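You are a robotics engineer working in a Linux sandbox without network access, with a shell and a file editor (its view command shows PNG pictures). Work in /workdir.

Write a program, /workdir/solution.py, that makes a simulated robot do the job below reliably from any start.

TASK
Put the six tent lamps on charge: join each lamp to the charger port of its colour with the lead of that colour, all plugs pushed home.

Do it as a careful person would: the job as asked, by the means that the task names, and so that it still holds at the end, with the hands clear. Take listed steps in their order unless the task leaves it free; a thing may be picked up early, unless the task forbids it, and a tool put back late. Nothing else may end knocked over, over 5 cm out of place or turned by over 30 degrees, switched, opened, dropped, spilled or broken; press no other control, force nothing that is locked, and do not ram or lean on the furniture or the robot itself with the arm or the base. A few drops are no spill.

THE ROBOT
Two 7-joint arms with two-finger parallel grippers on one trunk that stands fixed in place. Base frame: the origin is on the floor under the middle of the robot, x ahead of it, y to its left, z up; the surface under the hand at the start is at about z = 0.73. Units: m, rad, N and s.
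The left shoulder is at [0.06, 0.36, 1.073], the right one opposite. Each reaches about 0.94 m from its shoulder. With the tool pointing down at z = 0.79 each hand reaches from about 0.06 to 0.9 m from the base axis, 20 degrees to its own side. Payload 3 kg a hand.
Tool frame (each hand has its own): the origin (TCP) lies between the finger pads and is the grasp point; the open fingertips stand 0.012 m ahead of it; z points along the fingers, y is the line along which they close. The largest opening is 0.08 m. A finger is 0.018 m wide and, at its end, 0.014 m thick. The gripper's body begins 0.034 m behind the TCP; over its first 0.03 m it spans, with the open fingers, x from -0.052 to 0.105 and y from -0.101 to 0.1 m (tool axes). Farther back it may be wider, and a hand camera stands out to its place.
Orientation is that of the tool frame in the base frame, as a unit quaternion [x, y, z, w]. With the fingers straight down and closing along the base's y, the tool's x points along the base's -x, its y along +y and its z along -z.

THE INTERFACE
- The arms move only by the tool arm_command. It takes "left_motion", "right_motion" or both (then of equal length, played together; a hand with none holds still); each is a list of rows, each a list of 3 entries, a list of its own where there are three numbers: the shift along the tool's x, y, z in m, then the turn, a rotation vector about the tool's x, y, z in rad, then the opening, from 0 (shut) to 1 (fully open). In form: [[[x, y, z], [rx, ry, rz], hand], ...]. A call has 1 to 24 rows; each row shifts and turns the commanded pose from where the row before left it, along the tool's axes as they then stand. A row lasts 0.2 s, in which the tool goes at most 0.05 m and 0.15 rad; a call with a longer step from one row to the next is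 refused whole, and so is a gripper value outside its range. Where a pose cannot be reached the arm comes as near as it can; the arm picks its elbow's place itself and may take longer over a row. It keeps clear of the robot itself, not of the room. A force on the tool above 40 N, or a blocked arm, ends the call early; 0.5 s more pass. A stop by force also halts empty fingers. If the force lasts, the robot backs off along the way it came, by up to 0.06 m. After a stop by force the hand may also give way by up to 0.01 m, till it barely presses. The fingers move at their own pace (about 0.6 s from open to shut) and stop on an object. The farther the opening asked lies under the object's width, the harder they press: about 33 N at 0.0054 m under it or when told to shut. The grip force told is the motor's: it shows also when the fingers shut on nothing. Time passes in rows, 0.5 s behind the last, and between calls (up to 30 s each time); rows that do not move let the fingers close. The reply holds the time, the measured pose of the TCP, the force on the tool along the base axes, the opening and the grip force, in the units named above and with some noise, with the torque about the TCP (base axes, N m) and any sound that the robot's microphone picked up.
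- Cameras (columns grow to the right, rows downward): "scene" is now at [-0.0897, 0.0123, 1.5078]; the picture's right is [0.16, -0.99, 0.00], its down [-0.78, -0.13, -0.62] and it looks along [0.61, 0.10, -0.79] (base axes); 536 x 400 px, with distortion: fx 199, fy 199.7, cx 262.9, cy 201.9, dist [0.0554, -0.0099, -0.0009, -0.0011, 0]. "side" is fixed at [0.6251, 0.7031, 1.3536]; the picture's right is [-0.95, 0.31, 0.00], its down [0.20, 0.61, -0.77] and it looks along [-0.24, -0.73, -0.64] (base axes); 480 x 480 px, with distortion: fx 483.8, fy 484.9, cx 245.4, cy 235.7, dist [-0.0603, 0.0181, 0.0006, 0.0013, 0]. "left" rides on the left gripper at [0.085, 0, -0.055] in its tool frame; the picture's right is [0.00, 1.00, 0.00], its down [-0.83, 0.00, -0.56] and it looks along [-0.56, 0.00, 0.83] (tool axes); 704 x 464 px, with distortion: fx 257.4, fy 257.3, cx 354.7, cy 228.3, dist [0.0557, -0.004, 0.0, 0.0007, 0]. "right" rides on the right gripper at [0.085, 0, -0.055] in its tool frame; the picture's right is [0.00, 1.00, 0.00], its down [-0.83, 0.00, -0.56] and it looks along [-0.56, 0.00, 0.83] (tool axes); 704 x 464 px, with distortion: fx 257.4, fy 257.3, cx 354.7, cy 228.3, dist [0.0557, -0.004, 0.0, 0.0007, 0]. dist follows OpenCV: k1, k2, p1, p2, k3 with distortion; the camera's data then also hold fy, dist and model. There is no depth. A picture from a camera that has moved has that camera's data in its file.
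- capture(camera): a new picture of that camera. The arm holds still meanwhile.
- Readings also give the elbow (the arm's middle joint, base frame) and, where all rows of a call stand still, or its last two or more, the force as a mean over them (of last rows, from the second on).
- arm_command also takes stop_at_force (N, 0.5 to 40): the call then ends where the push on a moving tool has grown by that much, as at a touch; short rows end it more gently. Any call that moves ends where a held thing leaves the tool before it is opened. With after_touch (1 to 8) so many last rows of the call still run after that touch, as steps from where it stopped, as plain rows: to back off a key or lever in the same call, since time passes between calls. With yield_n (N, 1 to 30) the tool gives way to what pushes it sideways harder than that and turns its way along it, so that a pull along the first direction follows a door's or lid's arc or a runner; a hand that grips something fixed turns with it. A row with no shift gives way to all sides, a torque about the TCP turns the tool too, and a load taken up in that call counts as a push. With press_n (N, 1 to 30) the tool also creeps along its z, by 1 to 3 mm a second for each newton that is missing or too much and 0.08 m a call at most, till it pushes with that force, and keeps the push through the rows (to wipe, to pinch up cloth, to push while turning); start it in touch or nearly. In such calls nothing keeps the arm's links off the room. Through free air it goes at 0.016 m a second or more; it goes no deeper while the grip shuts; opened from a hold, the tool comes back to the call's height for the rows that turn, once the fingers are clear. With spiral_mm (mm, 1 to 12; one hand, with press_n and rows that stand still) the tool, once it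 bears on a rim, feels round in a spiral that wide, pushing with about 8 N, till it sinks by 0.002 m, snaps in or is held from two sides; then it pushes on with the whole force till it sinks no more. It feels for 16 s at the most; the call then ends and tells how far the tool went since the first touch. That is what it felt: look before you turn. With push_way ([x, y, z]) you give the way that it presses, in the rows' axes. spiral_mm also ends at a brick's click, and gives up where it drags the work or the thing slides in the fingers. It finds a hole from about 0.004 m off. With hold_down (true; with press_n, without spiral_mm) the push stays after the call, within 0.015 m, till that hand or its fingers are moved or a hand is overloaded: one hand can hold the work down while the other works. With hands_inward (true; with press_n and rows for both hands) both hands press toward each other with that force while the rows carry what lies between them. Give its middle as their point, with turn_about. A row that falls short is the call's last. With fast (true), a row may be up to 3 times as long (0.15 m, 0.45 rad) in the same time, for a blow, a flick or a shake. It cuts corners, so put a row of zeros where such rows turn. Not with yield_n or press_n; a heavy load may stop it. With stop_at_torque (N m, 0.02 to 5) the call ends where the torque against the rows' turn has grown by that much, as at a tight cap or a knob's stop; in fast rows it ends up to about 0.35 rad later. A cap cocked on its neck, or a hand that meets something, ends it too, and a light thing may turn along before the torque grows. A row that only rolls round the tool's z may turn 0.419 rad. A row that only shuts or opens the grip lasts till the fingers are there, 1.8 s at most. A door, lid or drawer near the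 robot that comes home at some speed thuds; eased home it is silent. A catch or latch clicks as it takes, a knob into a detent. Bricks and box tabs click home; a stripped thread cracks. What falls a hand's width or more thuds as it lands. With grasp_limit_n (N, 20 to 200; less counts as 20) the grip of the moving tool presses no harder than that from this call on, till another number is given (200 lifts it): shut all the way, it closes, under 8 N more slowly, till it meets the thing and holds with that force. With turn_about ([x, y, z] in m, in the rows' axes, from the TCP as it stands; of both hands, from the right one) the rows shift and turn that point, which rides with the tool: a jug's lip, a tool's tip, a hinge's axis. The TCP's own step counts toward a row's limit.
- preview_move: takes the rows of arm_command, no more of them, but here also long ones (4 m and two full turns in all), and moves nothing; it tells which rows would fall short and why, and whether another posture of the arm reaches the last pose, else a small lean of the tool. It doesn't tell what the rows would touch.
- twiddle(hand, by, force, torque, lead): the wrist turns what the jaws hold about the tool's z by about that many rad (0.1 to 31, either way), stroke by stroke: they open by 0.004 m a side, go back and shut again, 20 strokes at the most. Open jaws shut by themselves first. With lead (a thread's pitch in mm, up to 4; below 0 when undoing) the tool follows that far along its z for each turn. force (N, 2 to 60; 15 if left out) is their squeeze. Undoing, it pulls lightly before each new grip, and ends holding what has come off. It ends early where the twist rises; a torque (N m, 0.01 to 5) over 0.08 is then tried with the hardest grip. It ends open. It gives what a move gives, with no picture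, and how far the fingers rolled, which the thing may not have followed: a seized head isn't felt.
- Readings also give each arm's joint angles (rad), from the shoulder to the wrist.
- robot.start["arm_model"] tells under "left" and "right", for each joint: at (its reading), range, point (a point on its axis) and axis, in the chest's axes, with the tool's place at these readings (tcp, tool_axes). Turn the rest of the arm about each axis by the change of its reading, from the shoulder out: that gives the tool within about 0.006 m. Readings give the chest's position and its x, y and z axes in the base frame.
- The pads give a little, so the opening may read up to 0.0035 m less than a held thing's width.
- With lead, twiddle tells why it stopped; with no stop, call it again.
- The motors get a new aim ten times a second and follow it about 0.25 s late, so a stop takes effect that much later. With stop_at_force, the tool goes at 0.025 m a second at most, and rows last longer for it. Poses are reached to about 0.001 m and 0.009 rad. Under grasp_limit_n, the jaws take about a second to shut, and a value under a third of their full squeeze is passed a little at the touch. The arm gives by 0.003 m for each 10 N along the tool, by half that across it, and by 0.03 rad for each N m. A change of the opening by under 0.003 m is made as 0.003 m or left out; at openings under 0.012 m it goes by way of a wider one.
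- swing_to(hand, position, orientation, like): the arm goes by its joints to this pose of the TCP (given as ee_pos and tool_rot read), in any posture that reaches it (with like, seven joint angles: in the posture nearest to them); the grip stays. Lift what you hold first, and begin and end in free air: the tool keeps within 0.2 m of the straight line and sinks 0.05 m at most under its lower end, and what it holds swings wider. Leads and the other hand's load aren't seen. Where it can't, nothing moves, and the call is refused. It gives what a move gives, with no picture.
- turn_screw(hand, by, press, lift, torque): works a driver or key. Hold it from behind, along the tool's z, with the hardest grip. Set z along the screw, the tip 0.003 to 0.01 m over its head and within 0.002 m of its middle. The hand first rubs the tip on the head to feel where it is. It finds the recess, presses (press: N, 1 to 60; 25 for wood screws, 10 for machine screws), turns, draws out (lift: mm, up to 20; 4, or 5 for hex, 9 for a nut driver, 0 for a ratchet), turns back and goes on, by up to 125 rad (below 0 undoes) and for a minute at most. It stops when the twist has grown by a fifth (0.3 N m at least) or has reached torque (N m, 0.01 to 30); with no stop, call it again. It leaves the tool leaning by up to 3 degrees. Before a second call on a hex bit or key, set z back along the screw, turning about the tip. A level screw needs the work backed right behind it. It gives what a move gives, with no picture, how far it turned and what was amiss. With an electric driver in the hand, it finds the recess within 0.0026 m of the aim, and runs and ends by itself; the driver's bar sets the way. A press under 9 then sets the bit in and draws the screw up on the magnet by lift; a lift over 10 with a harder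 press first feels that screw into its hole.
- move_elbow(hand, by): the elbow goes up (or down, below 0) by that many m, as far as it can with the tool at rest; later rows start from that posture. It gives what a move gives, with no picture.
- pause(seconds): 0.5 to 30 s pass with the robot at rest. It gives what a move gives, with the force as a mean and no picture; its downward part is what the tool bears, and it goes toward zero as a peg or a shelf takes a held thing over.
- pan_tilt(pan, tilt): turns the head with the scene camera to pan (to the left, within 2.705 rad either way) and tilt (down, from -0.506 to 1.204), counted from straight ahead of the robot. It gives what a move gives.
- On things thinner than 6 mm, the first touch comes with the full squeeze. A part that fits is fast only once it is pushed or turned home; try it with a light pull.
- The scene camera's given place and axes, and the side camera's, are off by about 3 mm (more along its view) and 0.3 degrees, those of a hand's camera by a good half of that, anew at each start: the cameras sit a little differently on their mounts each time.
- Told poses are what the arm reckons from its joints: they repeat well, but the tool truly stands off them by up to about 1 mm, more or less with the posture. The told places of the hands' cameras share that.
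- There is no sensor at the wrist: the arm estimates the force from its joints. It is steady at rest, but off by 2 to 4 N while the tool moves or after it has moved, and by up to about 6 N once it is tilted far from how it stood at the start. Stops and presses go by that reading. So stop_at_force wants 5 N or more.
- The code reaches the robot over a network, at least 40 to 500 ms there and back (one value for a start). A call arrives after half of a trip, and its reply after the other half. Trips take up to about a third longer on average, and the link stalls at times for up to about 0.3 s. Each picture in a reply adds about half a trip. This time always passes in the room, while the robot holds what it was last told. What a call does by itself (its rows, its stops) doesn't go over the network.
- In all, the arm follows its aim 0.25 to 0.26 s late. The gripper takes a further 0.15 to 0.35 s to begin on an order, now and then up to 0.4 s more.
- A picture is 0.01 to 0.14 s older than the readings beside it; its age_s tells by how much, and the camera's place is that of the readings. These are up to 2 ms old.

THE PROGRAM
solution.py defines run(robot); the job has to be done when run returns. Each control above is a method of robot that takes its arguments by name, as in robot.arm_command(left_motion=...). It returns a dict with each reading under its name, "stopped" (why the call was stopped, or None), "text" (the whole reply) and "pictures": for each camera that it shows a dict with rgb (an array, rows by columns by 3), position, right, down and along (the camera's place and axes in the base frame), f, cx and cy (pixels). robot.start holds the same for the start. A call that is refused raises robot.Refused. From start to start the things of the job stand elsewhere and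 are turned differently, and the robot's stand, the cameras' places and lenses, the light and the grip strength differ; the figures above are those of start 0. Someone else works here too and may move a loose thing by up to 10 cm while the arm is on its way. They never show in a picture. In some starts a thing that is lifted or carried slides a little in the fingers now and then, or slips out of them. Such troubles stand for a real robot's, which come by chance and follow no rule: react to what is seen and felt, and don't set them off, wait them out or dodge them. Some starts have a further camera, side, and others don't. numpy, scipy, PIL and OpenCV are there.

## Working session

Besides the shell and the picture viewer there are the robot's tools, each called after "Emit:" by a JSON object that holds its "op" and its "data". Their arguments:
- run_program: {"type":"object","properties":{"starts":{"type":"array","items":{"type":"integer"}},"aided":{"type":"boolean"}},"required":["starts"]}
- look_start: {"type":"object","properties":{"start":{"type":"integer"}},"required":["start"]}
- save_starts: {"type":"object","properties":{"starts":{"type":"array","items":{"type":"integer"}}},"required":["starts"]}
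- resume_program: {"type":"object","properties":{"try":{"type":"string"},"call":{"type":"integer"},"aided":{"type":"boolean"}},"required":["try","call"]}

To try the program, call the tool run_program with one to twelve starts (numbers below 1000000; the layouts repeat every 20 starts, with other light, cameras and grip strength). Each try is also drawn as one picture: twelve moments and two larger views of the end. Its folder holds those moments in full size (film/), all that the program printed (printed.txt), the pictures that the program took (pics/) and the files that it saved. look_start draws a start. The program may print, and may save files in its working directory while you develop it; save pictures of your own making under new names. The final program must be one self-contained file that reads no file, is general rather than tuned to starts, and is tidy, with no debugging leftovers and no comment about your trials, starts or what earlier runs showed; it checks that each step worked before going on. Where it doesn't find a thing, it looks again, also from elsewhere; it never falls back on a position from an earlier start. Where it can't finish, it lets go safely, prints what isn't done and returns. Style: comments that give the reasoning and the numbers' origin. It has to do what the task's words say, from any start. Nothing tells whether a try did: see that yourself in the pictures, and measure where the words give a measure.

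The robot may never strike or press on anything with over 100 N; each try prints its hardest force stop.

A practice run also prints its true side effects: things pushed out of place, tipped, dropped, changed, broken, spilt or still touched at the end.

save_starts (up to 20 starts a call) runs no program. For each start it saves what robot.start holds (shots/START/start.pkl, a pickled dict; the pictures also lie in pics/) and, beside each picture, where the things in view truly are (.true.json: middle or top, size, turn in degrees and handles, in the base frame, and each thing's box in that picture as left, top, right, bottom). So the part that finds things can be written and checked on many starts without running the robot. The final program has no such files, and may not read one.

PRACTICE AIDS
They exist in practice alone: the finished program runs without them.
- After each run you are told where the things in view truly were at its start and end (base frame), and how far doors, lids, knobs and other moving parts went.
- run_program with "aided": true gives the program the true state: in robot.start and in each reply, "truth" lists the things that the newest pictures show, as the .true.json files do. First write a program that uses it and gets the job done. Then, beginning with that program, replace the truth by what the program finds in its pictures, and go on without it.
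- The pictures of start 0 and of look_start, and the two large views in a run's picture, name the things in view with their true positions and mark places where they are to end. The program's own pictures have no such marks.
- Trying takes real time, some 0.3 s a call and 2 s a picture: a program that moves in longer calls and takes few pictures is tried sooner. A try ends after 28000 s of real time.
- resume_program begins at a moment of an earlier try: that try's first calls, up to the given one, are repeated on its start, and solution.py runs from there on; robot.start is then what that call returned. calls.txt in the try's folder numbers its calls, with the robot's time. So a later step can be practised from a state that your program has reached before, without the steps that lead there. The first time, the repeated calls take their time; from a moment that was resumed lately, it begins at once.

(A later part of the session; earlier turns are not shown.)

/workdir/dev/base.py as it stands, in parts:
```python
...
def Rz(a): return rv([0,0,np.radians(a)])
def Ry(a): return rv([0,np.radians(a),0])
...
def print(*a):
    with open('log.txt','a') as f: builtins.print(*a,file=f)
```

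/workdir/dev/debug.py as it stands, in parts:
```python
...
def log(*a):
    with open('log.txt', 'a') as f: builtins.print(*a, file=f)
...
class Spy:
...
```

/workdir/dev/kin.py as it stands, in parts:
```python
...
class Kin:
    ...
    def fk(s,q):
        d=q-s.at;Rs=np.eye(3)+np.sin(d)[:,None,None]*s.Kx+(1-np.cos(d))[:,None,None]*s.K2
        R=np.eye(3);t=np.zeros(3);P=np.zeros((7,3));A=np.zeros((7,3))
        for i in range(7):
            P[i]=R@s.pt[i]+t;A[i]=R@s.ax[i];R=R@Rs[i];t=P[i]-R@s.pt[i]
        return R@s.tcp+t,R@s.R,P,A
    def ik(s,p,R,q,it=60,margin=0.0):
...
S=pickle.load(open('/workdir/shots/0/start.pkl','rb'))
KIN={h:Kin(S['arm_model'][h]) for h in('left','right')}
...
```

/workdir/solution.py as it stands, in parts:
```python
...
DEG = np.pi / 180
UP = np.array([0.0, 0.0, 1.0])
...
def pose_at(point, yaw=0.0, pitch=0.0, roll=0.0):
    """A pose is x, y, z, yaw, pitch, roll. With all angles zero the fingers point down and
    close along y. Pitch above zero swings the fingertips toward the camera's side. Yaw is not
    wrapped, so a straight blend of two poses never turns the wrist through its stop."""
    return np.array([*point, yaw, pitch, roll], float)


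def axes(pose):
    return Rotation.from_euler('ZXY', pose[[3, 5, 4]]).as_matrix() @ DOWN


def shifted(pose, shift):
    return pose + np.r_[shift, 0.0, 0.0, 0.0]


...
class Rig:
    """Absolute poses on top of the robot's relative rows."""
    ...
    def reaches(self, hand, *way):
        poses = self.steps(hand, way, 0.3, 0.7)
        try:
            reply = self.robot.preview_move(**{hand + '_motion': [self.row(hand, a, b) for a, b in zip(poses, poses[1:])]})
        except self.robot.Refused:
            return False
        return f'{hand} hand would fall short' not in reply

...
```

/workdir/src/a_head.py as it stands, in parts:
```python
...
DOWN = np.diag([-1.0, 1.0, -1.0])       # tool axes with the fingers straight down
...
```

View /workdir/dev/a.png

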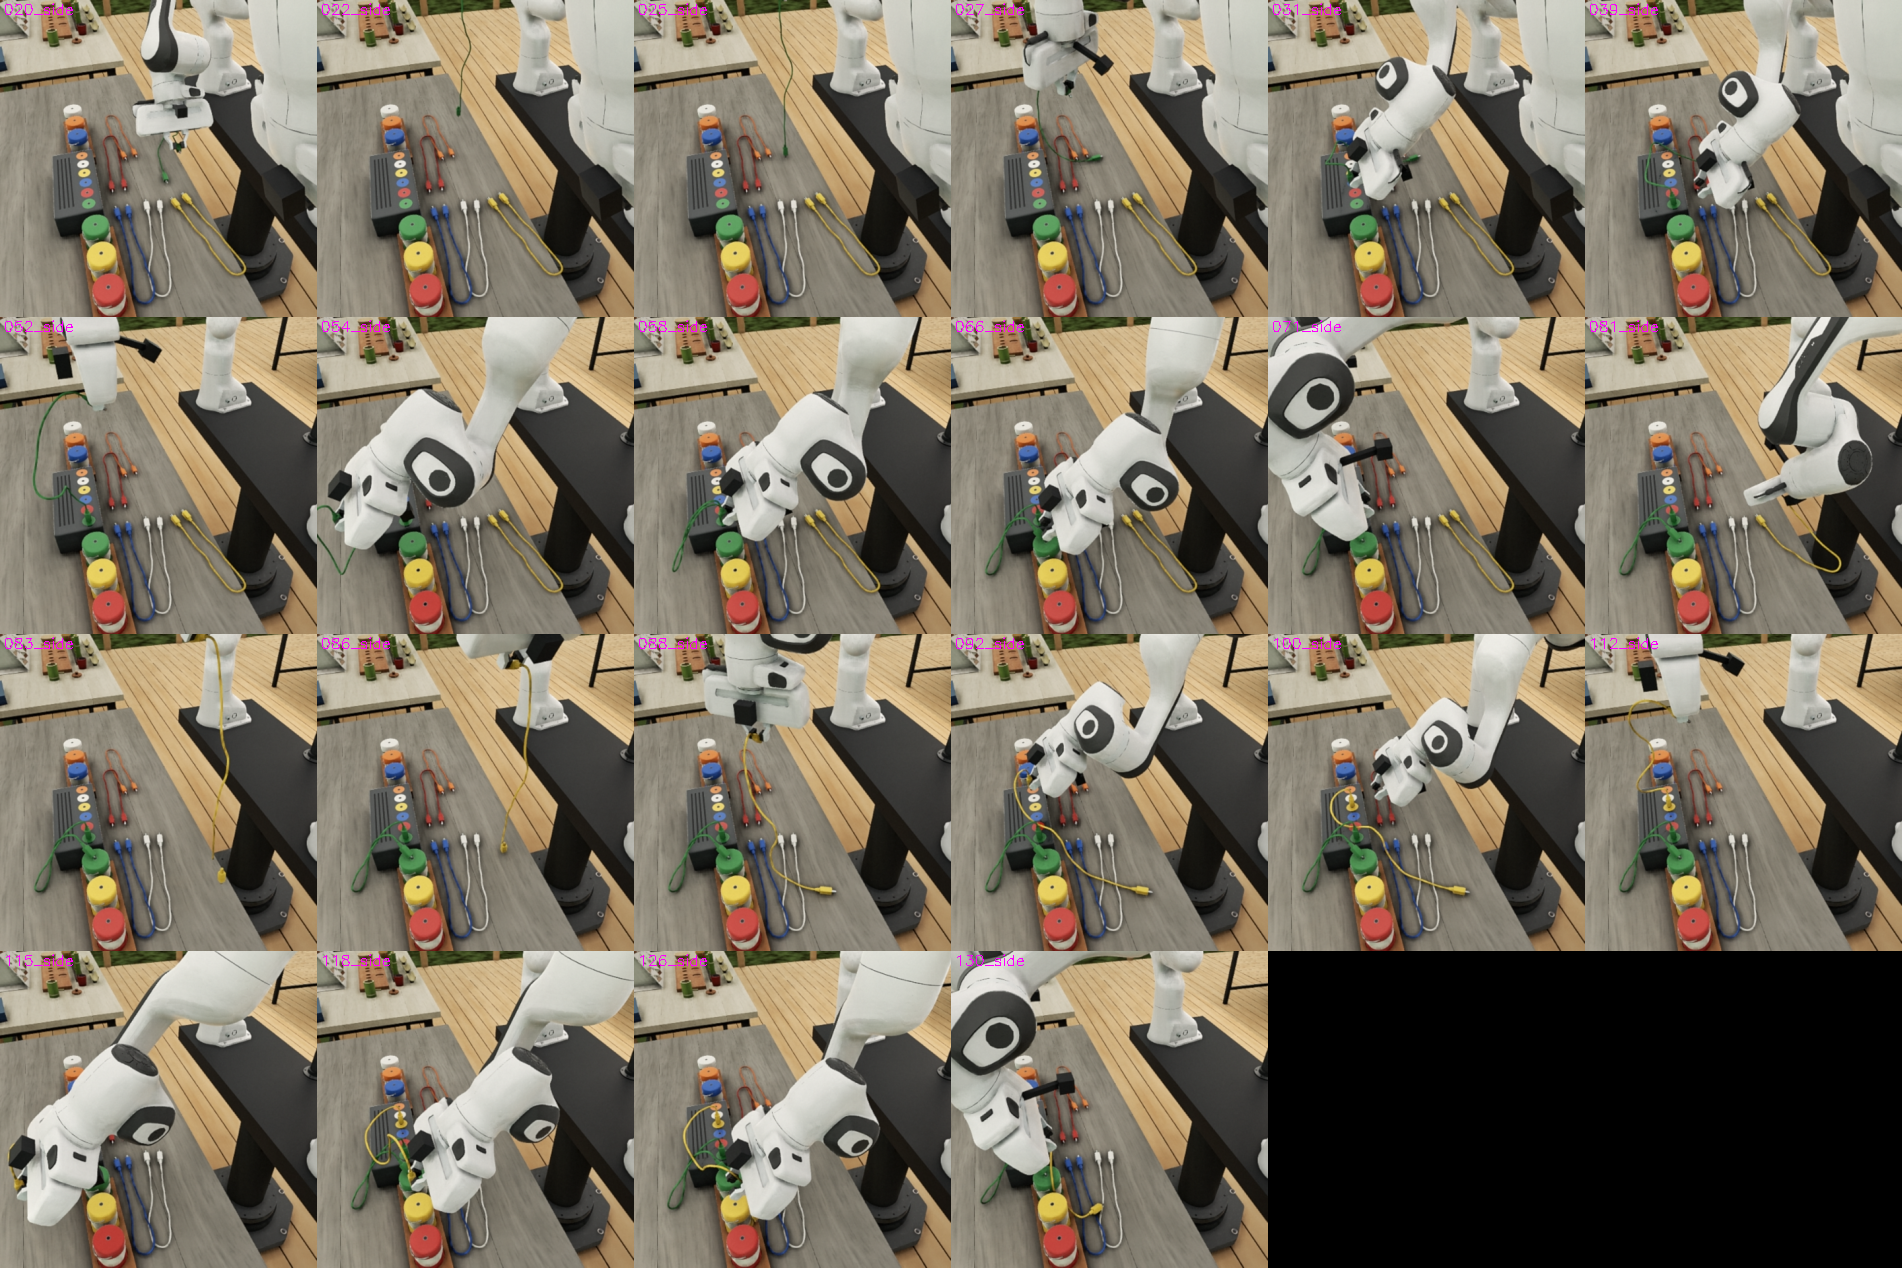

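```bash
cd /workdir/dev; cat > t5.py <<'E'
from kin import *
k=KIN['left']
def ik1(p,R,q,it=80):
    # joint 1 fixed
    q=q.copy()
    for i in range(it):
        x,Q,P,A=k.fk(q);e=np.r_[p-x,0.3*Rot.from_matrix(R@Q.T).as_rotvec()]
        J=np.r_[np.cross(A,x-P).T,0.3*A.T]
        if np.linalg.norm(e)<1e-5: break
        dq=J.T@np.linalg.solve(J@J.T+1e-5*np.eye(6),e);q+=dq*min(1,0.2/np.abs(dq).max())
    return q,P,J
for x in (0.56,0.62,0.68):
  for y in (0.17,0.27,0.35,0.47):
    for psi in (-30,-15,0,15,30):
        p=np.array([x,y,0.838]);R=Rz(psi)@Ry(-45)@DOWN
        q,P,J=ik1(p,R,np.array([0.2,0.1,0.1,2.5,0,-0.4,0.3]));res=[]
        for sg in (1,-1):
            qq=q.copy();n0=None;out=[]
            for i in range(70):
                qq,P,J=ik1(p,R,qq);n=np.linalg.svd(J)[2][-1]
                if n0 is None: n0=n*sg*np.sign(np.cross(k.fk(qq)[3][:3],P[3]-P[:3]).T@n[:3])[1]
                n*=np.sign(n@n0);n0=n
                out.append((P[3,1],P[3,2],np.minimum(qq-k.lo,k.hi-qq).min(),qq[5]-k.lo[5]));qq=qq+0.08*n
            res.append(np.array(out))
        a=np.r_[res[1][::-1],res[0]];top=a[:,1].argmax()
        s=''
        for z in (1.1,1.2,1.3,1.3,1.2,1.1):
            side=a[:top+1] if len(s)<21 else a[top:]
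            j=np.abs(side[:,1]-z).argmin();s+=f'{side[j,2]:6.2f} ' if abs(side[j,1]-z)<0.02 else '   -   '
        if x==0.62 or psi in (0,15,-15): print(x,y,f'{psi:4d}',s,f'top {a[top,1]:.2f} {a[top,2]:.2f}')
E
python3 t5.py
```

```text
(no output)
```

```bash
cd /workdir/dev; tail -44 log.txt; rm log.txt
```

```text
0.56 0.17  -15  -0.54  -0.34  -0.16  -0.20  -0.48  -0.69  top 1.30 -0.17
0.56 0.17    0  -0.30  -0.10  -0.12  -0.12  -0.62  -0.86  top 1.30 -0.12
0.56 0.17   15  -0.48   0.03  -0.08  -0.08  -0.71  -0.98  top 1.28 -0.08
0.56 0.27  -15  -0.73  -0.52  -0.27  -0.23  -0.40  -0.59  top 1.31 -0.23
0.56 0.27    0  -0.51  -0.33  -0.19  -0.28  -0.59  -0.78  top 1.31 -0.22
0.56 0.27   15  -0.26  -0.06  -0.09  -0.21  -0.70  -0.95  top 1.30 -0.15
0.56 0.35  -15  -0.84  -0.65  -0.30  -0.17  -0.28  -0.46  top 1.31 -0.22
0.56 0.35    0  -0.65  -0.46  -0.27  -0.28  -0.50  -0.67  top 1.31 -0.25
0.56 0.35   15  -0.42  -0.23  -0.15  -0.30  -0.64  -0.87  top 1.31 -0.21
0.56 0.47  -15  -0.97  -0.71  -0.13  -0.13  -0.01  -0.24  top 1.30 -0.13
0.56 0.47    0  -0.82  -0.60  -0.27  -0.16  -0.28  -0.46  top 1.31 -0.20
0.56 0.47   15  -0.60  -0.43  -0.23  -0.25  -0.48  -0.68  top 1.31 -0.23
0.62 0.17  -30  -0.66  -0.43  -0.05  -0.05  -0.16  -0.38  top 1.29 -0.05
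0.62 0.17  -15  -0.48  -0.25  -0.06  -0.06  -0.34  -0.58  top 1.29 -0.06
0.62 0.17    0  -0.26  -0.04  -0.02  -0.02  -0.48  -0.75  top 1.28 -0.02
0.62 0.17   15  -0.55  -0.07    -      -    -0.57  -0.90  top 1.26 -0.01
0.62 0.17   30  -1.56   0.15    -      -    -0.56  -0.97  top 1.24 -0.17
0.62 0.27  -30  -0.80  -0.56  -0.05  -0.05  -0.04  -0.28  top 1.29 -0.05
0.62 0.27  -15  -0.64  -0.42  -0.11  -0.11  -0.27  -0.49  top 1.30 -0.11
0.62 0.27    0  -0.42  -0.23  -0.10  -0.10  -0.46  -0.68  top 1.29 -0.10
0.62 0.27   15  -0.22   0.02  -0.04  -0.04  -0.57  -0.85  top 1.29 -0.04
0.62 0.27   30  -0.73  -0.52    -      -    -0.64  -0.95  top 1.27 -0.06
0.62 0.35  -30  -0.91  -0.62  -0.05  -0.05   0.08  -0.17  top 1.28 -0.05
0.62 0.35  -15  -0.75  -0.52  -0.10  -0.10  -0.17  -0.38  top 1.30 -0.10
0.62 0.35    0  -0.56  -0.36  -0.12  -0.12  -0.37  -0.57  top 1.30 -0.12
0.62 0.35   15  -0.34  -0.13  -0.09  -0.09  -0.53  -0.77  top 1.29 -0.09
0.62 0.35   30  -0.36   0.12  -0.05  -0.05  -0.64  -0.90  top 1.28 -0.05
0.62 0.47  -30  -0.97  -0.63    -      -    -1.63    -    top 1.26 -0.10
0.62 0.47  -15  -0.85  -0.60  -0.04  -0.04   0.06  -0.18  top 1.28 -0.04
0.62 0.47    0  -0.71  -0.48  -0.09  -0.09  -0.18  -0.40  top 1.29 -0.09
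0.62 0.47   15  -0.50  -0.30  -0.10  -0.10  -0.38  -0.62  top 1.30 -0.10
0.62 0.47   30  -0.28  -0.07  -0.06  -0.06  -0.53  -0.77  top 1.29 -0.06
0.68 0.17  -15  -0.40  -0.16    -      -    -0.19  -0.46  top 1.27 0.06
0.68 0.17    0  -0.21   0.04    -      -    -0.33  -0.63  top 1.26 0.10
0.68 0.17   15  -2.04  -1.80    -      -    -0.39  -0.74  top 1.24 0.03
0.68 0.27  -15  -0.56  -0.31    -      -    -0.15  -0.39  top 1.28 0.02
0.68 0.27    0  -0.35  -0.13    -      -    -0.30  -0.59  top 1.28 0.02
0.68 0.27   15  -0.20   0.09    -      -    -0.43  -0.74  top 1.27 0.07
0.68 0.35  -15  -0.66  -0.39    -      -    -0.05  -0.30  top 1.28 0.03
0.68 0.35    0  -0.48  -0.24  -0.00  -0.00  -0.25  -0.49  top 1.28 -0.00
0.68 0.35   15  -0.27  -0.02    -      -    -0.39  -0.66  top 1.28 0.03
0.68 0.47  -15  -0.73  -0.41    -      -     0.13  -0.13  top 1.26 0.06
0.68 0.47    0  -0.59  -0.33    -      -    -0.09  -0.35  top 1.28 0.03
0.68 0.47   15  -0.40  -0.17    -      -    -0.27  -0.52  top 1.28 0.02
```

```bash
cd /workdir/dev; cat > t5.py <<'E'
from kin import *
import builtins
k=KIN['left'];rng=np.random.default_rng(0)
for x in (0.56,0.62):
  for y in (0.17,0.3,0.45):
    for psi in (-20,0,20):
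        p=np.array([x,y,0.838]);R=Rz(psi)@Ry(-45)@DOWN;S=[]
        for i in range(25):
            q0=np.array([rng.uniform(-1.5,1.5),rng.uniform(-.3,1.2),rng.uniform(-1.5,1.5),2.4,rng.uniform(-2.5,2.5),0.5,0]);q0[6]=0.3-q0[4]
            q,e,m,P=k.ik(p,R,np.clip(q0,k.lo,k.hi),80)
            if e<1e-3 and not any(np.abs(q-s[1]).max()<0.6 for s in S): S.append((m,q,P[3],P[5]))
        S.sort(key=lambda s:-s[0])
        builtins.print(x,y,psi,*[f'| m{m:.2f} q{q.round(1)} el{E.round(2)} wz{W[2]:.2f}' for m,q,E,W in S[:2]])
E
python3 t5.py; grep -h "joint angles" /workdir/runs/00[3-7]*/calls.txt | head -3; head -c 600 /workdir/runs/010_start0/calls.txt
```

```text
0.56 0.17 -20 | m0.37 q[-1.1  1.2  1.2  2.4 -2.5  0.7  1.5] el[0.27 0.59 1.18] wz0.98 | m0.34 q[-1.4 -1.   2.   2.4  2.5  0.6 -1.7] el[0.09 0.07 1.22] wz0.99
0.56 0.17 0 | m0.45 q[ 1.8  1.1 -1.1  2.3  2.4  0.3 -1.1] el[0.06 0.05 1.17] wz0.96 | m0.31 q[ 2.1 -1.2 -1.8  2.5 -2.4  1.1  1.8] el[0.28 0.58 1.16] wz1.00
0.56 0.17 20 | m0.61 q[-1.4 -1.1  2.1  2.3  1.8  0.1 -0.2] el[0.07 0.05 1.17] wz0.92 | m0.50 q[ 1.6  1.  -0.9  2.2  1.8 -0.1 -0.4] el[0.11 0.07 1.21] wz0.93
0.56 0.3 -20 | m0.40 q[ 1.3  0.6 -1.1  2.5  2.5  0.6 -2.2] el[0.19 0.17 1.31] wz1.02 | m0.36 q[ 1.7 -1.2 -1.9  2.5 -2.5  0.5  1.3] el[0.17 0.65 1.16] wz0.97
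0.56 0.3 0 | m0.34 q[-1.4  1.2  1.3  2.5 -2.5  0.9  1.6] el[0.19 0.64 1.18] wz0.99 | m0.34 q[ 1.7 -1.2 -1.9  2.5 -2.5  0.9  1.6] el[0.19 0.64 1.17] wz0.99
0.56 0.3 20 | m0.50 q[ 1.7  1.2 -1.1  2.4  2.4  0.3 -1. ] el[0.11 0.05 1.17] wz0.95 | m0.23 q[-1.3  1.3  1.3  2.6 -2.4  1.3  1.8] el[0.21 0.64 1.15] wz1.00
0.56 0.45 -20 | m0.64 q[-0.5  0.3  0.3  2.4  2.2  0.4 -2.7] el[0.22 0.42 1.35] wz1.04 | m0.60 q[ 0.3  0.3 -0.5  2.4  2.2  0.6 -2.5] el[0.23 0.34 1.35] wz1.03
0.56 0.45 0 | m0.37 q[ 1.1  0.7 -1.1  2.5  2.5  0.7 -2.1] el[0.23 0.19 1.29] wz1.02 | m0.35 q[ 1.4 -1.2 -1.9  2.5 -2.5  0.6  1.3] el[0.09 0.67 1.17] wz0.97
0.56 0.45 20 | m0.36 q[-1.7  1.2  1.3  2.5 -2.5  0.9  1.7] el[0.1  0.67 1.18] wz0.99 | m0.36 q[ 1.5 -1.2 -1.9  2.5 -2.5  0.9  1.7] el[0.1  0.67 1.17] wz0.99
0.62 0.17 -20 | m0.44 q[-1.   1.1  1.2  2.2 -2.4  0.6  1.5] el[0.29 0.57 1.18] wz0.98 | m0.42 q[ 1.5  0.9 -1.   2.2  2.4  0.5 -1.8] el[0.16 0.1  1.24] wz1.00
0.62 0.17 0 | m0.54 q[-1.5 -1.1  2.1  2.1  2.3  0.3 -1.1] el[0.12 0.05 1.17] wz0.96 | m0.52 q[ 1.6  1.1 -1.1  2.1  2.3  0.3 -1.2] el[0.13 0.06 1.18] wz0.96
0.62 0.17 20 | m0.38 q[ 1.4  0.9 -0.8  2.3  0.7 -0.2  0.5] el[0.17 0.1  1.23] wz0.93 | m0.38 q[-1.7 -0.9  2.2  2.4  0.  -0.2  1.1] el[0.17 0.1  1.24] wz0.96
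0.62 0.3 -20 | m0.45 q[ 1.8 -1.2 -2.   2.3 -2.4  0.5  1.2] el[0.22 0.63 1.16] wz0.96 | m0.44 q[-1.3  1.2  1.1  2.3 -2.4  0.4  1.3] el[0.22 0.63 1.17] wz0.97
0.62 0.3 0 | m0.41 q[-1.3  1.1  1.2  2.4 -2.5  0.8  1.6] el[0.22 0.62 1.18] wz0.99 | m0.38 q[ 1.4  1.  -1.1  2.3  2.5  0.5 -1.6] el[0.18 0.09 1.21] wz0.98
0.62 0.3 20 | m0.59 q[ 1.5  1.1 -1.1  2.2  2.3  0.2 -1. ] el[0.17 0.07 1.17] wz0.95 | m0.57 q[-1.7 -1.2  2.1  2.2  2.2  0.2 -0.9] el[0.16 0.06 1.17] wz0.95
0.62 0.45 -20 | m0.76 q[ 0.3  0.4 -0.5  2.3  2.1  0.6 -2.4] el[0.26 0.33 1.33] wz1.03 | m0.76 q[-0.4  0.4  0.2  2.2  2.1  0.3 -2.6] el[0.25 0.42 1.33] wz1.04
0.62 0.45 0 | m0.43 q[ 0.9  0.7 -1.   2.3  2.4  0.6 -2. ] el[0.26 0.21 1.28] wz1.01 | m0.42 q[-1.5  1.1  1.2  2.3 -2.4  0.5  1.4] el[0.15 0.66 1.17] wz0.97
0.62 0.45 20 | m0.41 q[-1.5  1.2  1.2  2.4 -2.4  0.9  1.7] el[0.16 0.66 1.17] wz0.99 | m0.41 q[ 1.2  1.1 -1.1  2.2  2.5  0.4 -1.4] el[0.24 0.12 1.19] wz0.97
1 2.4 s arm_command
2 2.6 s capture
3 2.7 s capture
4 6.4 s arm_command
5 6.5 s capture
6 6.7 s capture
7 9.6 s arm_command
8 9.7 s capture
9 9.8 s capture
10 16.0 s arm_command
11 16.1 s capture
12 17.4 s arm_command
13 18.8 s arm_command
14 20.0 s arm_command
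15 21.3 s arm_command
16 21.4 s capture
17 21.6 s capture
18 25.1 s arm_command
19 25.2 s capture
20 25.4 s capture
21 26.9 s arm_command
22 27.1 s capture
23 29.4 s arm_command
24 29.5 s capture
25 32.0 s arm_command
26 32.1 s capture
27 32.3 s capture
28 33.6 s arm_command
29 33.7 s capture
30 38.1 s arm_command
31 39.1 s arm_command
```

```bash
cd /workdir; cat > dev/exp2.py <<'E'
def run(robot):
    robot=Spy(robot);rig=Rig(robot);h='left';rig.opening[h]=0
    tip=np.array([0.0125,0,0.0255])
    def at(hole,up,yaw=0):
        p=pose_at(hole+up*UP,yaw*DEG,-45*DEG);return shifted(p,-axes(p)@tip)
    g=rig.aim[h]
    for x in (0.575,0.63,0.68):
      for y in (0.17,0.27,0.34,0.41,0.47):
        lamp=np.array([x,y,0.824]);mid=lamp-[0,0.1,0];o=''
        for pre in (None,60,-60):
          for psi in (-55,-40,-25,-10,0,10,25,40):
            q=psi if pre is None else pre
            o+='.' if rig.reaches(h,shifted(g,0.1*UP),pose_at([mid[0]-0.05,mid[1],1.1],0,0),at(lamp+[0.1,0,0],0.1,q),at(lamp,0.055,q),at(lamp,0.055,psi),at(lamp,-0.012,psi)) else 'x'
          o+='  '
        log(x,y,o)
E
cat src/[a-y]_*.py dev/debug.py dev/exp2.py > solution.py
```

```text
(no output)
```

Emit:
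{"op": "resume_program", "data": {"try": "010_start0", "call": 42}}

```text
start 0: the program ran to its end; ended at 98 s after 360 calls; force stops 0; side effects: lamp lead green b is still touched; lamp lead green is still touched; picture: runs/011_start0/film.png
truly, at the start (base frame, m): red lead middle [0.539, -0.05, 0.733]; red plug middle [0.534, 0.084, 0.736], turned 53.0 degrees; red plug middle [0.568, 0.082, 0.736], turned 122.0 degrees; yellow lead middle [0.377, 0.317, 0.733]; yellow plug middle [0.39, 0.184, 0.736], turned 154.0 degrees; yellow plug middle [0.423, 0.191, 0.736], turned 155.0 degrees; green lead middle [0.388, -0.038, 0.733]; green plug middle [0.385, 0.096, 0.736], turned 76.0 degrees; green plug middle [0.418, 0.093, 0.736], turned 104.0 degrees; blue lead middle [0.559, 0.311, 0.733]; blue plug middle [0.544, 0.179, 0.736], turned 22.0 degrees; blue plug middle [0.572, 0.178, 0.736], turned 9.0 degrees; orange lead middle [0.501, -0.172, 0.733]; orange plug middle [0.474, -0.04, 0.736], turned 105.0 degrees; orange plug middle [0.508, -0.038, 0.737], turned -84.0 degrees; white lead middle [0.508, 0.312, 0.733]
truly, at the end (base frame, m): red lead middle [0.539, -0.05, 0.733]; red plug middle [0.534, 0.084, 0.736], turned 53.0 degrees; red plug middle [0.568, 0.082, 0.736], turned 122.0 degrees; yellow lead middle [0.377, 0.317, 0.733]; yellow plug middle [0.39, 0.184, 0.736], turned 154.0 degrees; yellow plug middle [0.423, 0.191, 0.736], turned 155.0 degrees; green lead middle [0.614, 0.059, 0.815]; green plug middle [0.635, 0.184, 0.814], turned -1.0 degrees; green plug middle [0.448, -0.006, 0.737], turned 9.0 degrees; blue lead middle [0.559, 0.311, 0.733]; blue plug middle [0.544, 0.179, 0.736], turned 22.0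 degrees; blue plug middle [0.572, 0.178, 0.736], turned 9.0 degrees; orange lead middle [0.501, -0.172, 0.733]; orange plug middle [0.474, -0.04, 0.736], turned 104.0 degrees; orange plug middle [0.508, -0.038, 0.737], turned -83.0 degrees; white lead middle [0.508, 0.312, 0.733]
```

```bash
cd /workdir; cat runs/011*/log.txt | cut -c1-330
```

```text
0.575 0.17 ........  ........  ........  
0.575 0.27 ........  ........  ........  
0.575 0.34 ........  ........  ........  
0.575 0.41 ........  ........  ........  
0.575 0.47 ........  ........  ........  
0.63 0.17 ........  ........  ........  
0.63 0.27 ........  ........  ........  
0.63 0.34 ........  ........  ........  
0.63 0.41 ........  ........  ........  
0.63 0.47 ........  ........  ........  
0.68 0.17 ........  ........  ........  
0.68 0.27 ........  ........  ........  
0.68 0.34 ........  ........  ........  
0.68 0.41 ........  ........  ........  
0.68 0.47 ........  ........  ........  
```

```bash
cd /workdir && ls -la . src dev && wc -l src/*.py dev/*.py
```

```text
.:
total 60
drwxr-xr-x  8 agent agent  4096 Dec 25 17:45 .
drwxr-xr-x 22 root  root   4096 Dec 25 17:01 ..
drwxr-xr-x  2 agent agent  4096 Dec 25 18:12 dev
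drwxr-xr-x  2 agent agent  4096 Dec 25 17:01 pics
drwxr-xr-x 24 agent agent  4096 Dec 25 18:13 runs
drwxr-xr-x 22 agent agent  4096 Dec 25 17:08 shots
-rw-r--r--  1 agent agent 27028 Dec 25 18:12 solution.py
drwxr-xr-x  2 agent agent  4096 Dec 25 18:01 src
drwxr-xr-x  3 agent agent  4096 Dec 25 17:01 start0

dev:
total 36476
drwxr-xr-x 2 agent agent    4096 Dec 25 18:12 .
drwxr-xr-x 8 agent agent    4096 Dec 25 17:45 ..
-rw-r--r-- 1 agent agent 3827924 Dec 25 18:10 a.png
-rw-r--r-- 1 agent agent 1618634 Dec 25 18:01 b.png
-rw-r--r-- 1 agent agent    2668 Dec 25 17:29 base.py
-rw-r--r-- 1 agent agent    1245 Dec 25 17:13 cam.py
-rw-r--r-- 1 agent agent    1399 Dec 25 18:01 debug.py
-rw-r--r-- 1 agent agent    3418 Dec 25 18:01 exp1.py
-rw-r--r-- 1 agent agent     716 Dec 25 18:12 exp2.py
-rw-r--r-- 1 agent agent    1602 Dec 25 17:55 exp_base.py
-rw-r--r-- 1 agent agent    2886 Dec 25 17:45 exp_data.py
-rw-r--r-- 1 agent agent    2922 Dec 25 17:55 exp_reach.py
-rw-r--r-- 1 agent agent    2509 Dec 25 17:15 kin.py
-rw-r--r-- 1 agent agent    1175 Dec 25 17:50 lib.py
-rw-r--r-- 1 agent agent 2552815 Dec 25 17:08 m_left_0.png
-rw-r--r-- 1 agent agent 2760477 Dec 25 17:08 m_left_1.png
-rw-r--r-- 1 agent agent 2501192 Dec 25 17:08 m_left_2.png
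-rw-r--r-- 1 agent agent  869746 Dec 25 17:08 m_left_3.png
-rw-r--r-- 1 agent agent 2570144 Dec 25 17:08 m_right_0.png
-rw-r--r-- 1 agent agent 2433201 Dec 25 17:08 m_right_1.png
-rw-r--r-- 1 agent agent 2628915 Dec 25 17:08 m_right_2.png
-rw-r--r-- 1 agent agent  933623 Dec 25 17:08 m_right_3.png
-rw-r--r-- 1 agent agent 2036706 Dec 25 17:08 m_scene_0.png
-rw-r--r-- 1 agent agent 2129945 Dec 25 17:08 m_scene_1.png
-rw-r--r-- 1 agent agent 2009018 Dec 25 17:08 m_scene_2.png
-rw-r--r-- 1 agent agent  721543 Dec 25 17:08 m_scene_3.png
-rw-r--r-- 1 agent agent 2247261 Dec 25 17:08 m_side_0.png
-rw-r--r-- 1 agent agent 2218154 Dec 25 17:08 m_side_1.png
-rw-r--r-- 1 agent agent 2303700 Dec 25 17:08 m_side_2.png
-rw-r--r-- 1 agent agent  793640 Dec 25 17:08 m_side_3.png
-rw-r--r-- 1 agent agent     698 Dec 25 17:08 mont.py
-rw-r--r-- 1 agent agent     538 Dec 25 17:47 pk.py
-rw-r--r-- 1 agent agent     967 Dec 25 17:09 plan.py
-rw-r--r-- 1 agent agent   66751 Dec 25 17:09 plans.png
-rw-r--r-- 1 agent agent     701 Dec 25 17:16 show.py
-rw-r--r-- 1 agent agent    1008 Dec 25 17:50 t1.py
-rw-r--r-- 1 agent agent    1075 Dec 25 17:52 t2.py
-rw-r--r-- 1 agent agent     395 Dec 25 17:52 t3.py
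-rw-r--r-- 1 agent agent    1702 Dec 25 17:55 t4.py
-rw-r--r-- 1 agent agent     682 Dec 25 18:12 t5.py

src:
total 44
drwxr-xr-x 2 agent agent 4096 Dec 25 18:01 .
drwxr-xr-x 8 agent agent 4096 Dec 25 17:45 ..
-rw-r--r-- 1 agent agent 1660 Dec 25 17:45 a_head.py
-rw-r--r-- 1 agent agent 4472 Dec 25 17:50 b_view.py
-rw-r--r-- 1 agent agent 6075 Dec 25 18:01 c_holes.py
-rw-r--r-- 1 agent agent 8098 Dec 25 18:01 d_table.py
-rw-r--r-- 1 agent agent 4608 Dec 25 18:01 e_rig.py
   50 src/a_head.py
   91 src/b_view.py
  117 src/c_holes.py
  151 src/d_table.py
  103 src/e_rig.py
   52 dev/base.py
   22 dev/cam.py
   31 dev/debug.py
   51 dev/exp1.py
   15 dev/exp2.py
   28 dev/exp_base.py
   50 dev/exp_data.py
   48 dev/exp_reach.py
   49 dev/kin.py
   19 dev/lib.py
   16 dev/mont.py
   10 dev/pk.py
   22 dev/plan.py
   15 dev/show.py
   21 dev/t1.py
   16 dev/t2.py
    7 dev/t3.py
   32 dev/t4.py
   13 dev/t5.py
 1029 total
```

```bash
cd /workdir && cat src/a_head.py src/b_view.py src/c_holes.py
```

```text
import itertools
from types import SimpleNamespace as Record

import cv2
import numpy as np
from scipy import ndimage, optimize, sparse, spatial
from scipy.sparse import csgraph
from scipy.spatial.transform import Rotation

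DEG = np.pi / 180
UP = np.array([0.0, 0.0, 1.0])
DOWN = np.diag([-1.0, 1.0, -1.0])       # tool axes with the fingers straight down
TABLE = 0.73


def turned(vector):
    return Rotation.from_rotvec(vector).as_matrix()


def heading(angle):
    return np.array([np.cos(angle), np.sin(angle), 0.0])


def wrapped(angle):
    return (angle + np.pi) % (2 * np.pi) - np.pi


def pose_at(point, yaw=0.0, pitch=0.0, roll=0.0):
    """A pose is x, y, z, yaw, pitch, roll. With all angles zero the fingers point down and
    close along y. Pitch above zero swings the fingertips toward the camera's side. Yaw is not
    wrapped, so a straight blend of two poses never turns the wrist through its stop."""
    return np.array([*point, yaw, pitch, roll], float)


def axes(pose):
    return Rotation.from_euler('ZXY', pose[[3, 5, 4]]).as_matrix() @ DOWN


def shifted(pose, shift):
    return pose + np.r_[shift, 0.0, 0.0, 0.0]


def blend(first, last, step=0.045, turn=0.14):
    """Poses from first (left out) to last, no farther apart than one row may go."""
    change = last - first
    count = max(np.linalg.norm(change[:3]) / step,
                (np.linalg.norm(change[3:]) + 0.4 * min(abs(change[3]), abs(change[5]))
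                 + 0.4 * abs(np.sin(last[5] + first[5])) * min(abs(change[3]), abs(change[4]))) / turn)
    count = max(1, int(np.ceil(count - 1e-9)))
    return [first + change * (i + 1) / count for i in range(count)]


# ---------------------------------------------------------------------------------- pictures

COLOURS = ('red', 'orange', 'yellow', 'green', 'blue', 'white')
CAMERA = np.array([0.085, 0.0, -0.055])      # the hand camera's place in the tool frame


def box_corners(xs, ys, zs):
    return np.array(list(itertools.product(xs, ys, zs)), float)


class Plan:
    """A square grid on a level plane; rows run along x and columns along y."""

    def __init__(self, low, high, cell=0.001):
        self.low, self.cell = np.array(low[:2], float), cell
        self.shape = tuple(np.ceil((np.array(high[:2]) - self.low) / cell).astype(int) + 1)

    def points(self, z):
        x, y = np.indices(self.shape) * self.cell
        return np.stack([x + self.low[0], y + self.low[1], np.full(self.shape, z)], -1)

    def place(self, index):
        return self.low + np.asarray(index) * self.cell

    def index(self, points):
        return (np.asarray(points)[..., :2] - self.low) / self.cell

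    def sample(self, layer, points, order=1, outside=0.0):
        return ndimage.map_coordinates(layer, np.moveaxis(self.index(points), -1, 0),
                                       order=order, cval=outside)


class View:
    """A picture of a hand camera with its geometry."""

    def __init__(self, picture, hand, tool, tool_axes, opening):
        self.hand, self.tool, self.tool_axes, self.opening = hand, tool, tool_axes, opening
        self.rgb = np.asarray(picture['rgb'], np.float32)
        self.focal = np.array([picture['f'], picture.get('fy', picture['f'])])
        self.centre = np.array([picture['cx'], picture['cy']])
        self.dist = np.array(picture.get('dist', np.zeros(5)), float)
        self.told = (np.array(picture['position'], float),
                     np.array([picture['right'], picture['down'], picture['along']], float))
        self.remount(np.zeros(6))
        self.clear = np.ones(self.rgb.shape[:2], np.uint8)
        self.clear[-20:] = 0                      # the edge of the palm
        for side in (1, -1):
            # A finger with 3 mm to spare: the pad, and the root that widens toward the palm.
            inner = opening / 2 - 0.003
            self.hide(tool + np.r_[
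                box_corners((-0.012, 0.012), (side * inner, side * (inner + 0.02)), (0.015,)),
                box_corners((-0.014, 0.016), (side * inner, side * (inner + 0.035)), (-0.04,))
            ] @ tool_axes.T)

    def remount(self, error):
        """Correct the told pose by the mount's error (a shift and a turn in camera axes)."""
        position, rows = self.told
        self.position = position + error[:3] @ rows
        self.rows = turned(error[3:]) @ rows

    def project(self, points):
        local = (np.asarray(points) - self.position) @ self.rows.T
        depth = np.maximum(local[..., 2], 1e-4)
        x, y = np.clip(local[..., 0] / depth, -2.5, 2.5), np.clip(local[..., 1] / depth, -2.5, 2.5)
        k1, k2, p1, p2, k3 = self.dist
        r2 = x * x + y * y
        held = np.minimum(r2, 3.0)                # the polynomial is valid inside the picture only
        gain = 1 + held * (k1 + held * (k2 + held * k3))
        return np.stack([x * gain + 2 * p1 * x * y + p2 * (r2 + 2 * x * x),
                         y * gain + p1 * (r2 + 2 * y * y) + 2 * p2 * x * y], -1) * self.focal + self.centre

    def on_plane(self, pixel, z):
        matrix = np.array([[self.focal[0], 0, self.centre[0]], [0, self.focal[1], self.centre[1]], [0, 0, 1]])
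        flat = cv2.undistortPoints(np.array(pixel, float).reshape(1, 1, 2), matrix, self.dist)
        ray = np.append(flat.ravel(), 1) @ self.rows
        return self.position + ray * (z - self.position[2]) / ray[2]

    def hide(self, corners, mask=None):
        """Blank out the convex body with these corners."""
        ahead = corners[(corners - self.position) @ self.rows[2] > 0.005]
        if len(ahead) >= 3:
            outline = cv2.convexHull(self.project(ahead).round().astype(np.int32))
            cv2.fillConvexPoly(self.clear if mask is None else mask, outline, 0)

    def warp(self, points, mask=None):
        """The colours seen at a 2-D array of points, and which of these points are in sight."""
        pixels = self.project(points).astype(np.float32)
        return (cv2.remap(self.rgb, pixels, None, cv2.INTER_LINEAR, borderMode=cv2.BORDER_REPLICATE),
                cv2.remap(self.clear if mask is None else mask, pixels, None, cv2.INTER_NEAREST) > 0)


# ----------------------------------------------------------------------------------- colours

# Hue (degrees) and chroma of the five paints, relative to the grey of the table.
PAINT = {'red': (0, 0.85), 'orange': (31, 1.0), 'yellow': (57, 0.88), 'green': (137, 0.6), 'blue': (222, 1.05)}


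def ramp(value, low, high):
    return np.clip((value - low) / (high - low), 0.0, 1.0)


def table_grey(view):
    """The table fills most of any downward picture; its colour is the white balance."""
    pixels = view.rgb[::4, ::4][view.clear[::4, ::4] > 0]
    high, low = pixels.max(1), pixels.min(1)
    pale = pixels[(high - low < 0.33 * high) & (high > 60)]
    return np.median(pale if len(pale) > 200 else pixels, axis=0).astype(np.float32)


def paint_layers(rgb, grey, light=1.0):
    """How much each pixel (0 to 1) shows each colour; light is the table's local brightness."""
    relative = (rgb / grey).astype(np.float32)
    hue, saturation, value = np.moveaxis(cv2.cvtColor(relative, cv2.COLOR_RGB2HSV), -1, 0)
    away = np.array([np.abs((hue - own + 180) % 360 - 180) for own, _ in PAINT.values()])
    nearest = np.where(away.min(0) < 40, away.argmin(0), -1)
    chroma = saturation * value / light
    layers = {name: (nearest == i) * ramp(chroma / full, 0.17, 0.5) * ramp(saturation, 0.15, 0.25)
              for i, (name, (_, full)) in enumerate(PAINT.items())}
    # White is about 1.5 times as bright as the table, unless the sensor clips before that.
    top = np.minimum(1.5, 252 / (grey.max() * light))
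    layers['white'] = (ramp(relative.min(-1) / light, 1 + 0.2 * (top - 1), 1 + 0.7 * (top - 1))
                       * (1 - ramp(saturation, 0.17, 0.25)))
    return {name: layer.astype(np.float32) for name, layer in layers.items()}


# ------------------------------------------------------------------------------------- holes

# Height of the face round a hole, and radius of its painted disc.
FACE = {'port': TABLE + 0.069, 'lamp': TABLE + 0.094}
DISC = {'port': 0.0145, 'lamp': 0.026}


def circle(radius, count=16):
    return radius * np.array([heading(a) for a in np.arange(count) * 2 * np.pi / count])


def find_holes(view):
    """Open holes in sight: a dark dot in an evenly painted disc. Gives {(kind, colour): pixel}."""
    grey = table_grey(view)
    plan = Plan(view.position - 0.42, view.position + 0.42)
    rgb, seen = view.warp(plan.points((FACE['port'] + FACE['lamp']) / 2))
    bright = cv2.GaussianBlur(rgb.max(-1), (0, 0), 1.0)
    rim = np.zeros((15, 15), np.uint8)
    cv2.circle(rim, (7, 7), 7, 1, 1)
    depth = 1 - bright / np.maximum(cv2.erode(bright, rim), 1)
    peaks = (depth > 0.15) & (depth == cv2.dilate(depth, np.ones((9, 9), np.uint8))) & seen
    found = {}
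    for index in np.argwhere(peaks):
        pixel = view.project(np.append(plan.place(index), (FACE['port'] + FACE['lamp']) / 2))
        for kind, radius in DISC.items():
            centre = view.on_plane(pixel, FACE[kind])
            rings = np.array([circle(share * radius) for share in (0.5, 0.72, 1.25)])
            colours, visible = view.warp(centre + rings)
            if not visible[:2].all():
                continue
            paint = np.median(colours[0], axis=0)
            alike = np.linalg.norm(colours - paint, axis=-1) < 0.17 * np.linalg.norm(paint)
            layers = paint_layers(paint[None, None], grey)
            colour = max(layers, key=lambda name: layers[name][0, 0])
            # A cable may cross the disc, but the disc has to end where one of its kind ends,
            # and a port has the charger's dark top all round it.
            score = alike[:2].mean() - 0.5 * alike[2].mean()
            on_charger = ((colours[2] / grey).max(-1) < 1.1).mean() > 0.6
            if (alike[:2].mean() > 0.8 and alike[2].mean() < 0.4 and layers[colour][0, 0] > 0.5
                    and (on_charger or kind == 'lamp') and score > found.get((kind, colour), (0,))[0]):
                found[kind, colour] = (score, dot_centre(view, centre))
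    return {key: view.project(point) for key, (_, point) in found.items()}


def dot_centre(view, point):
    """The middle of the dark dot near this point, to a fraction of a pixel."""
    for _ in range(3):
        points = Plan(point - 0.0055, point + 0.0055, 0.00025).points(point[2])
        bright = view.warp(points)[0].sum(-1)
        inside = np.linalg.norm(points - point, axis=-1) < 0.0052
        weight = np.maximum(0.88 * np.percentile(bright[inside], 80) - bright, 0) * inside + 1e-9
        point = np.tensordot(weight, points, 2) / weight.sum()
    return point


def adjust(sightings):
    """Fit the holes and the errors of both cameras' mounts to sightings (view, key, pixel).

    The mounts are off by about 2 mm and 0.2 degrees. Views with the wrist turned differently
    separate that from the holes' places. Gives the holes and each hand's correction."""
    keys = sorted({key for _, key, _ in sightings})
    first = {}
    for key in keys:                              # the sighting that most others agree with
        places = np.array([view.on_plane(pixel, FACE[key[0]]) for view, k, pixel in sightings[::-1] if k == key])
        first[key] = places[(spatial.distance.cdist(places, places) < 0.012).sum(1).argmax()]
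    sightings = [(view, key, pixel) for view, key, pixel in sightings
                 if np.linalg.norm(view.on_plane(pixel, FACE[key[0]]) - first[key]) < 0.012]
    views = {view for view, _, _ in sightings}
    spread = np.tile([0.0015] * 3 + [0.003] * 3, 2)

    def unpack(x):
        mounts = dict(zip(('left', 'right'), (x[:12] * spread).reshape(2, 6)))
        for view in views:
            view.remount(mounts[view.hand])
        return {key: first[key] + 0.001 * np.append(x[12 + 2 * i:14 + 2 * i], 0) for i, key in enumerate(keys)}, mounts

    def misfit(x):
        holes, _ = unpack(x)
        return np.concatenate([x[:12]] + [(view.project(holes[key]) - pixel) / 0.5 for view, key, pixel in sightings])

    return unpack(optimize.least_squares(misfit, np.zeros(12 + 2 * len(keys)), loss='soft_l1', f_scale=2.0).x)
```

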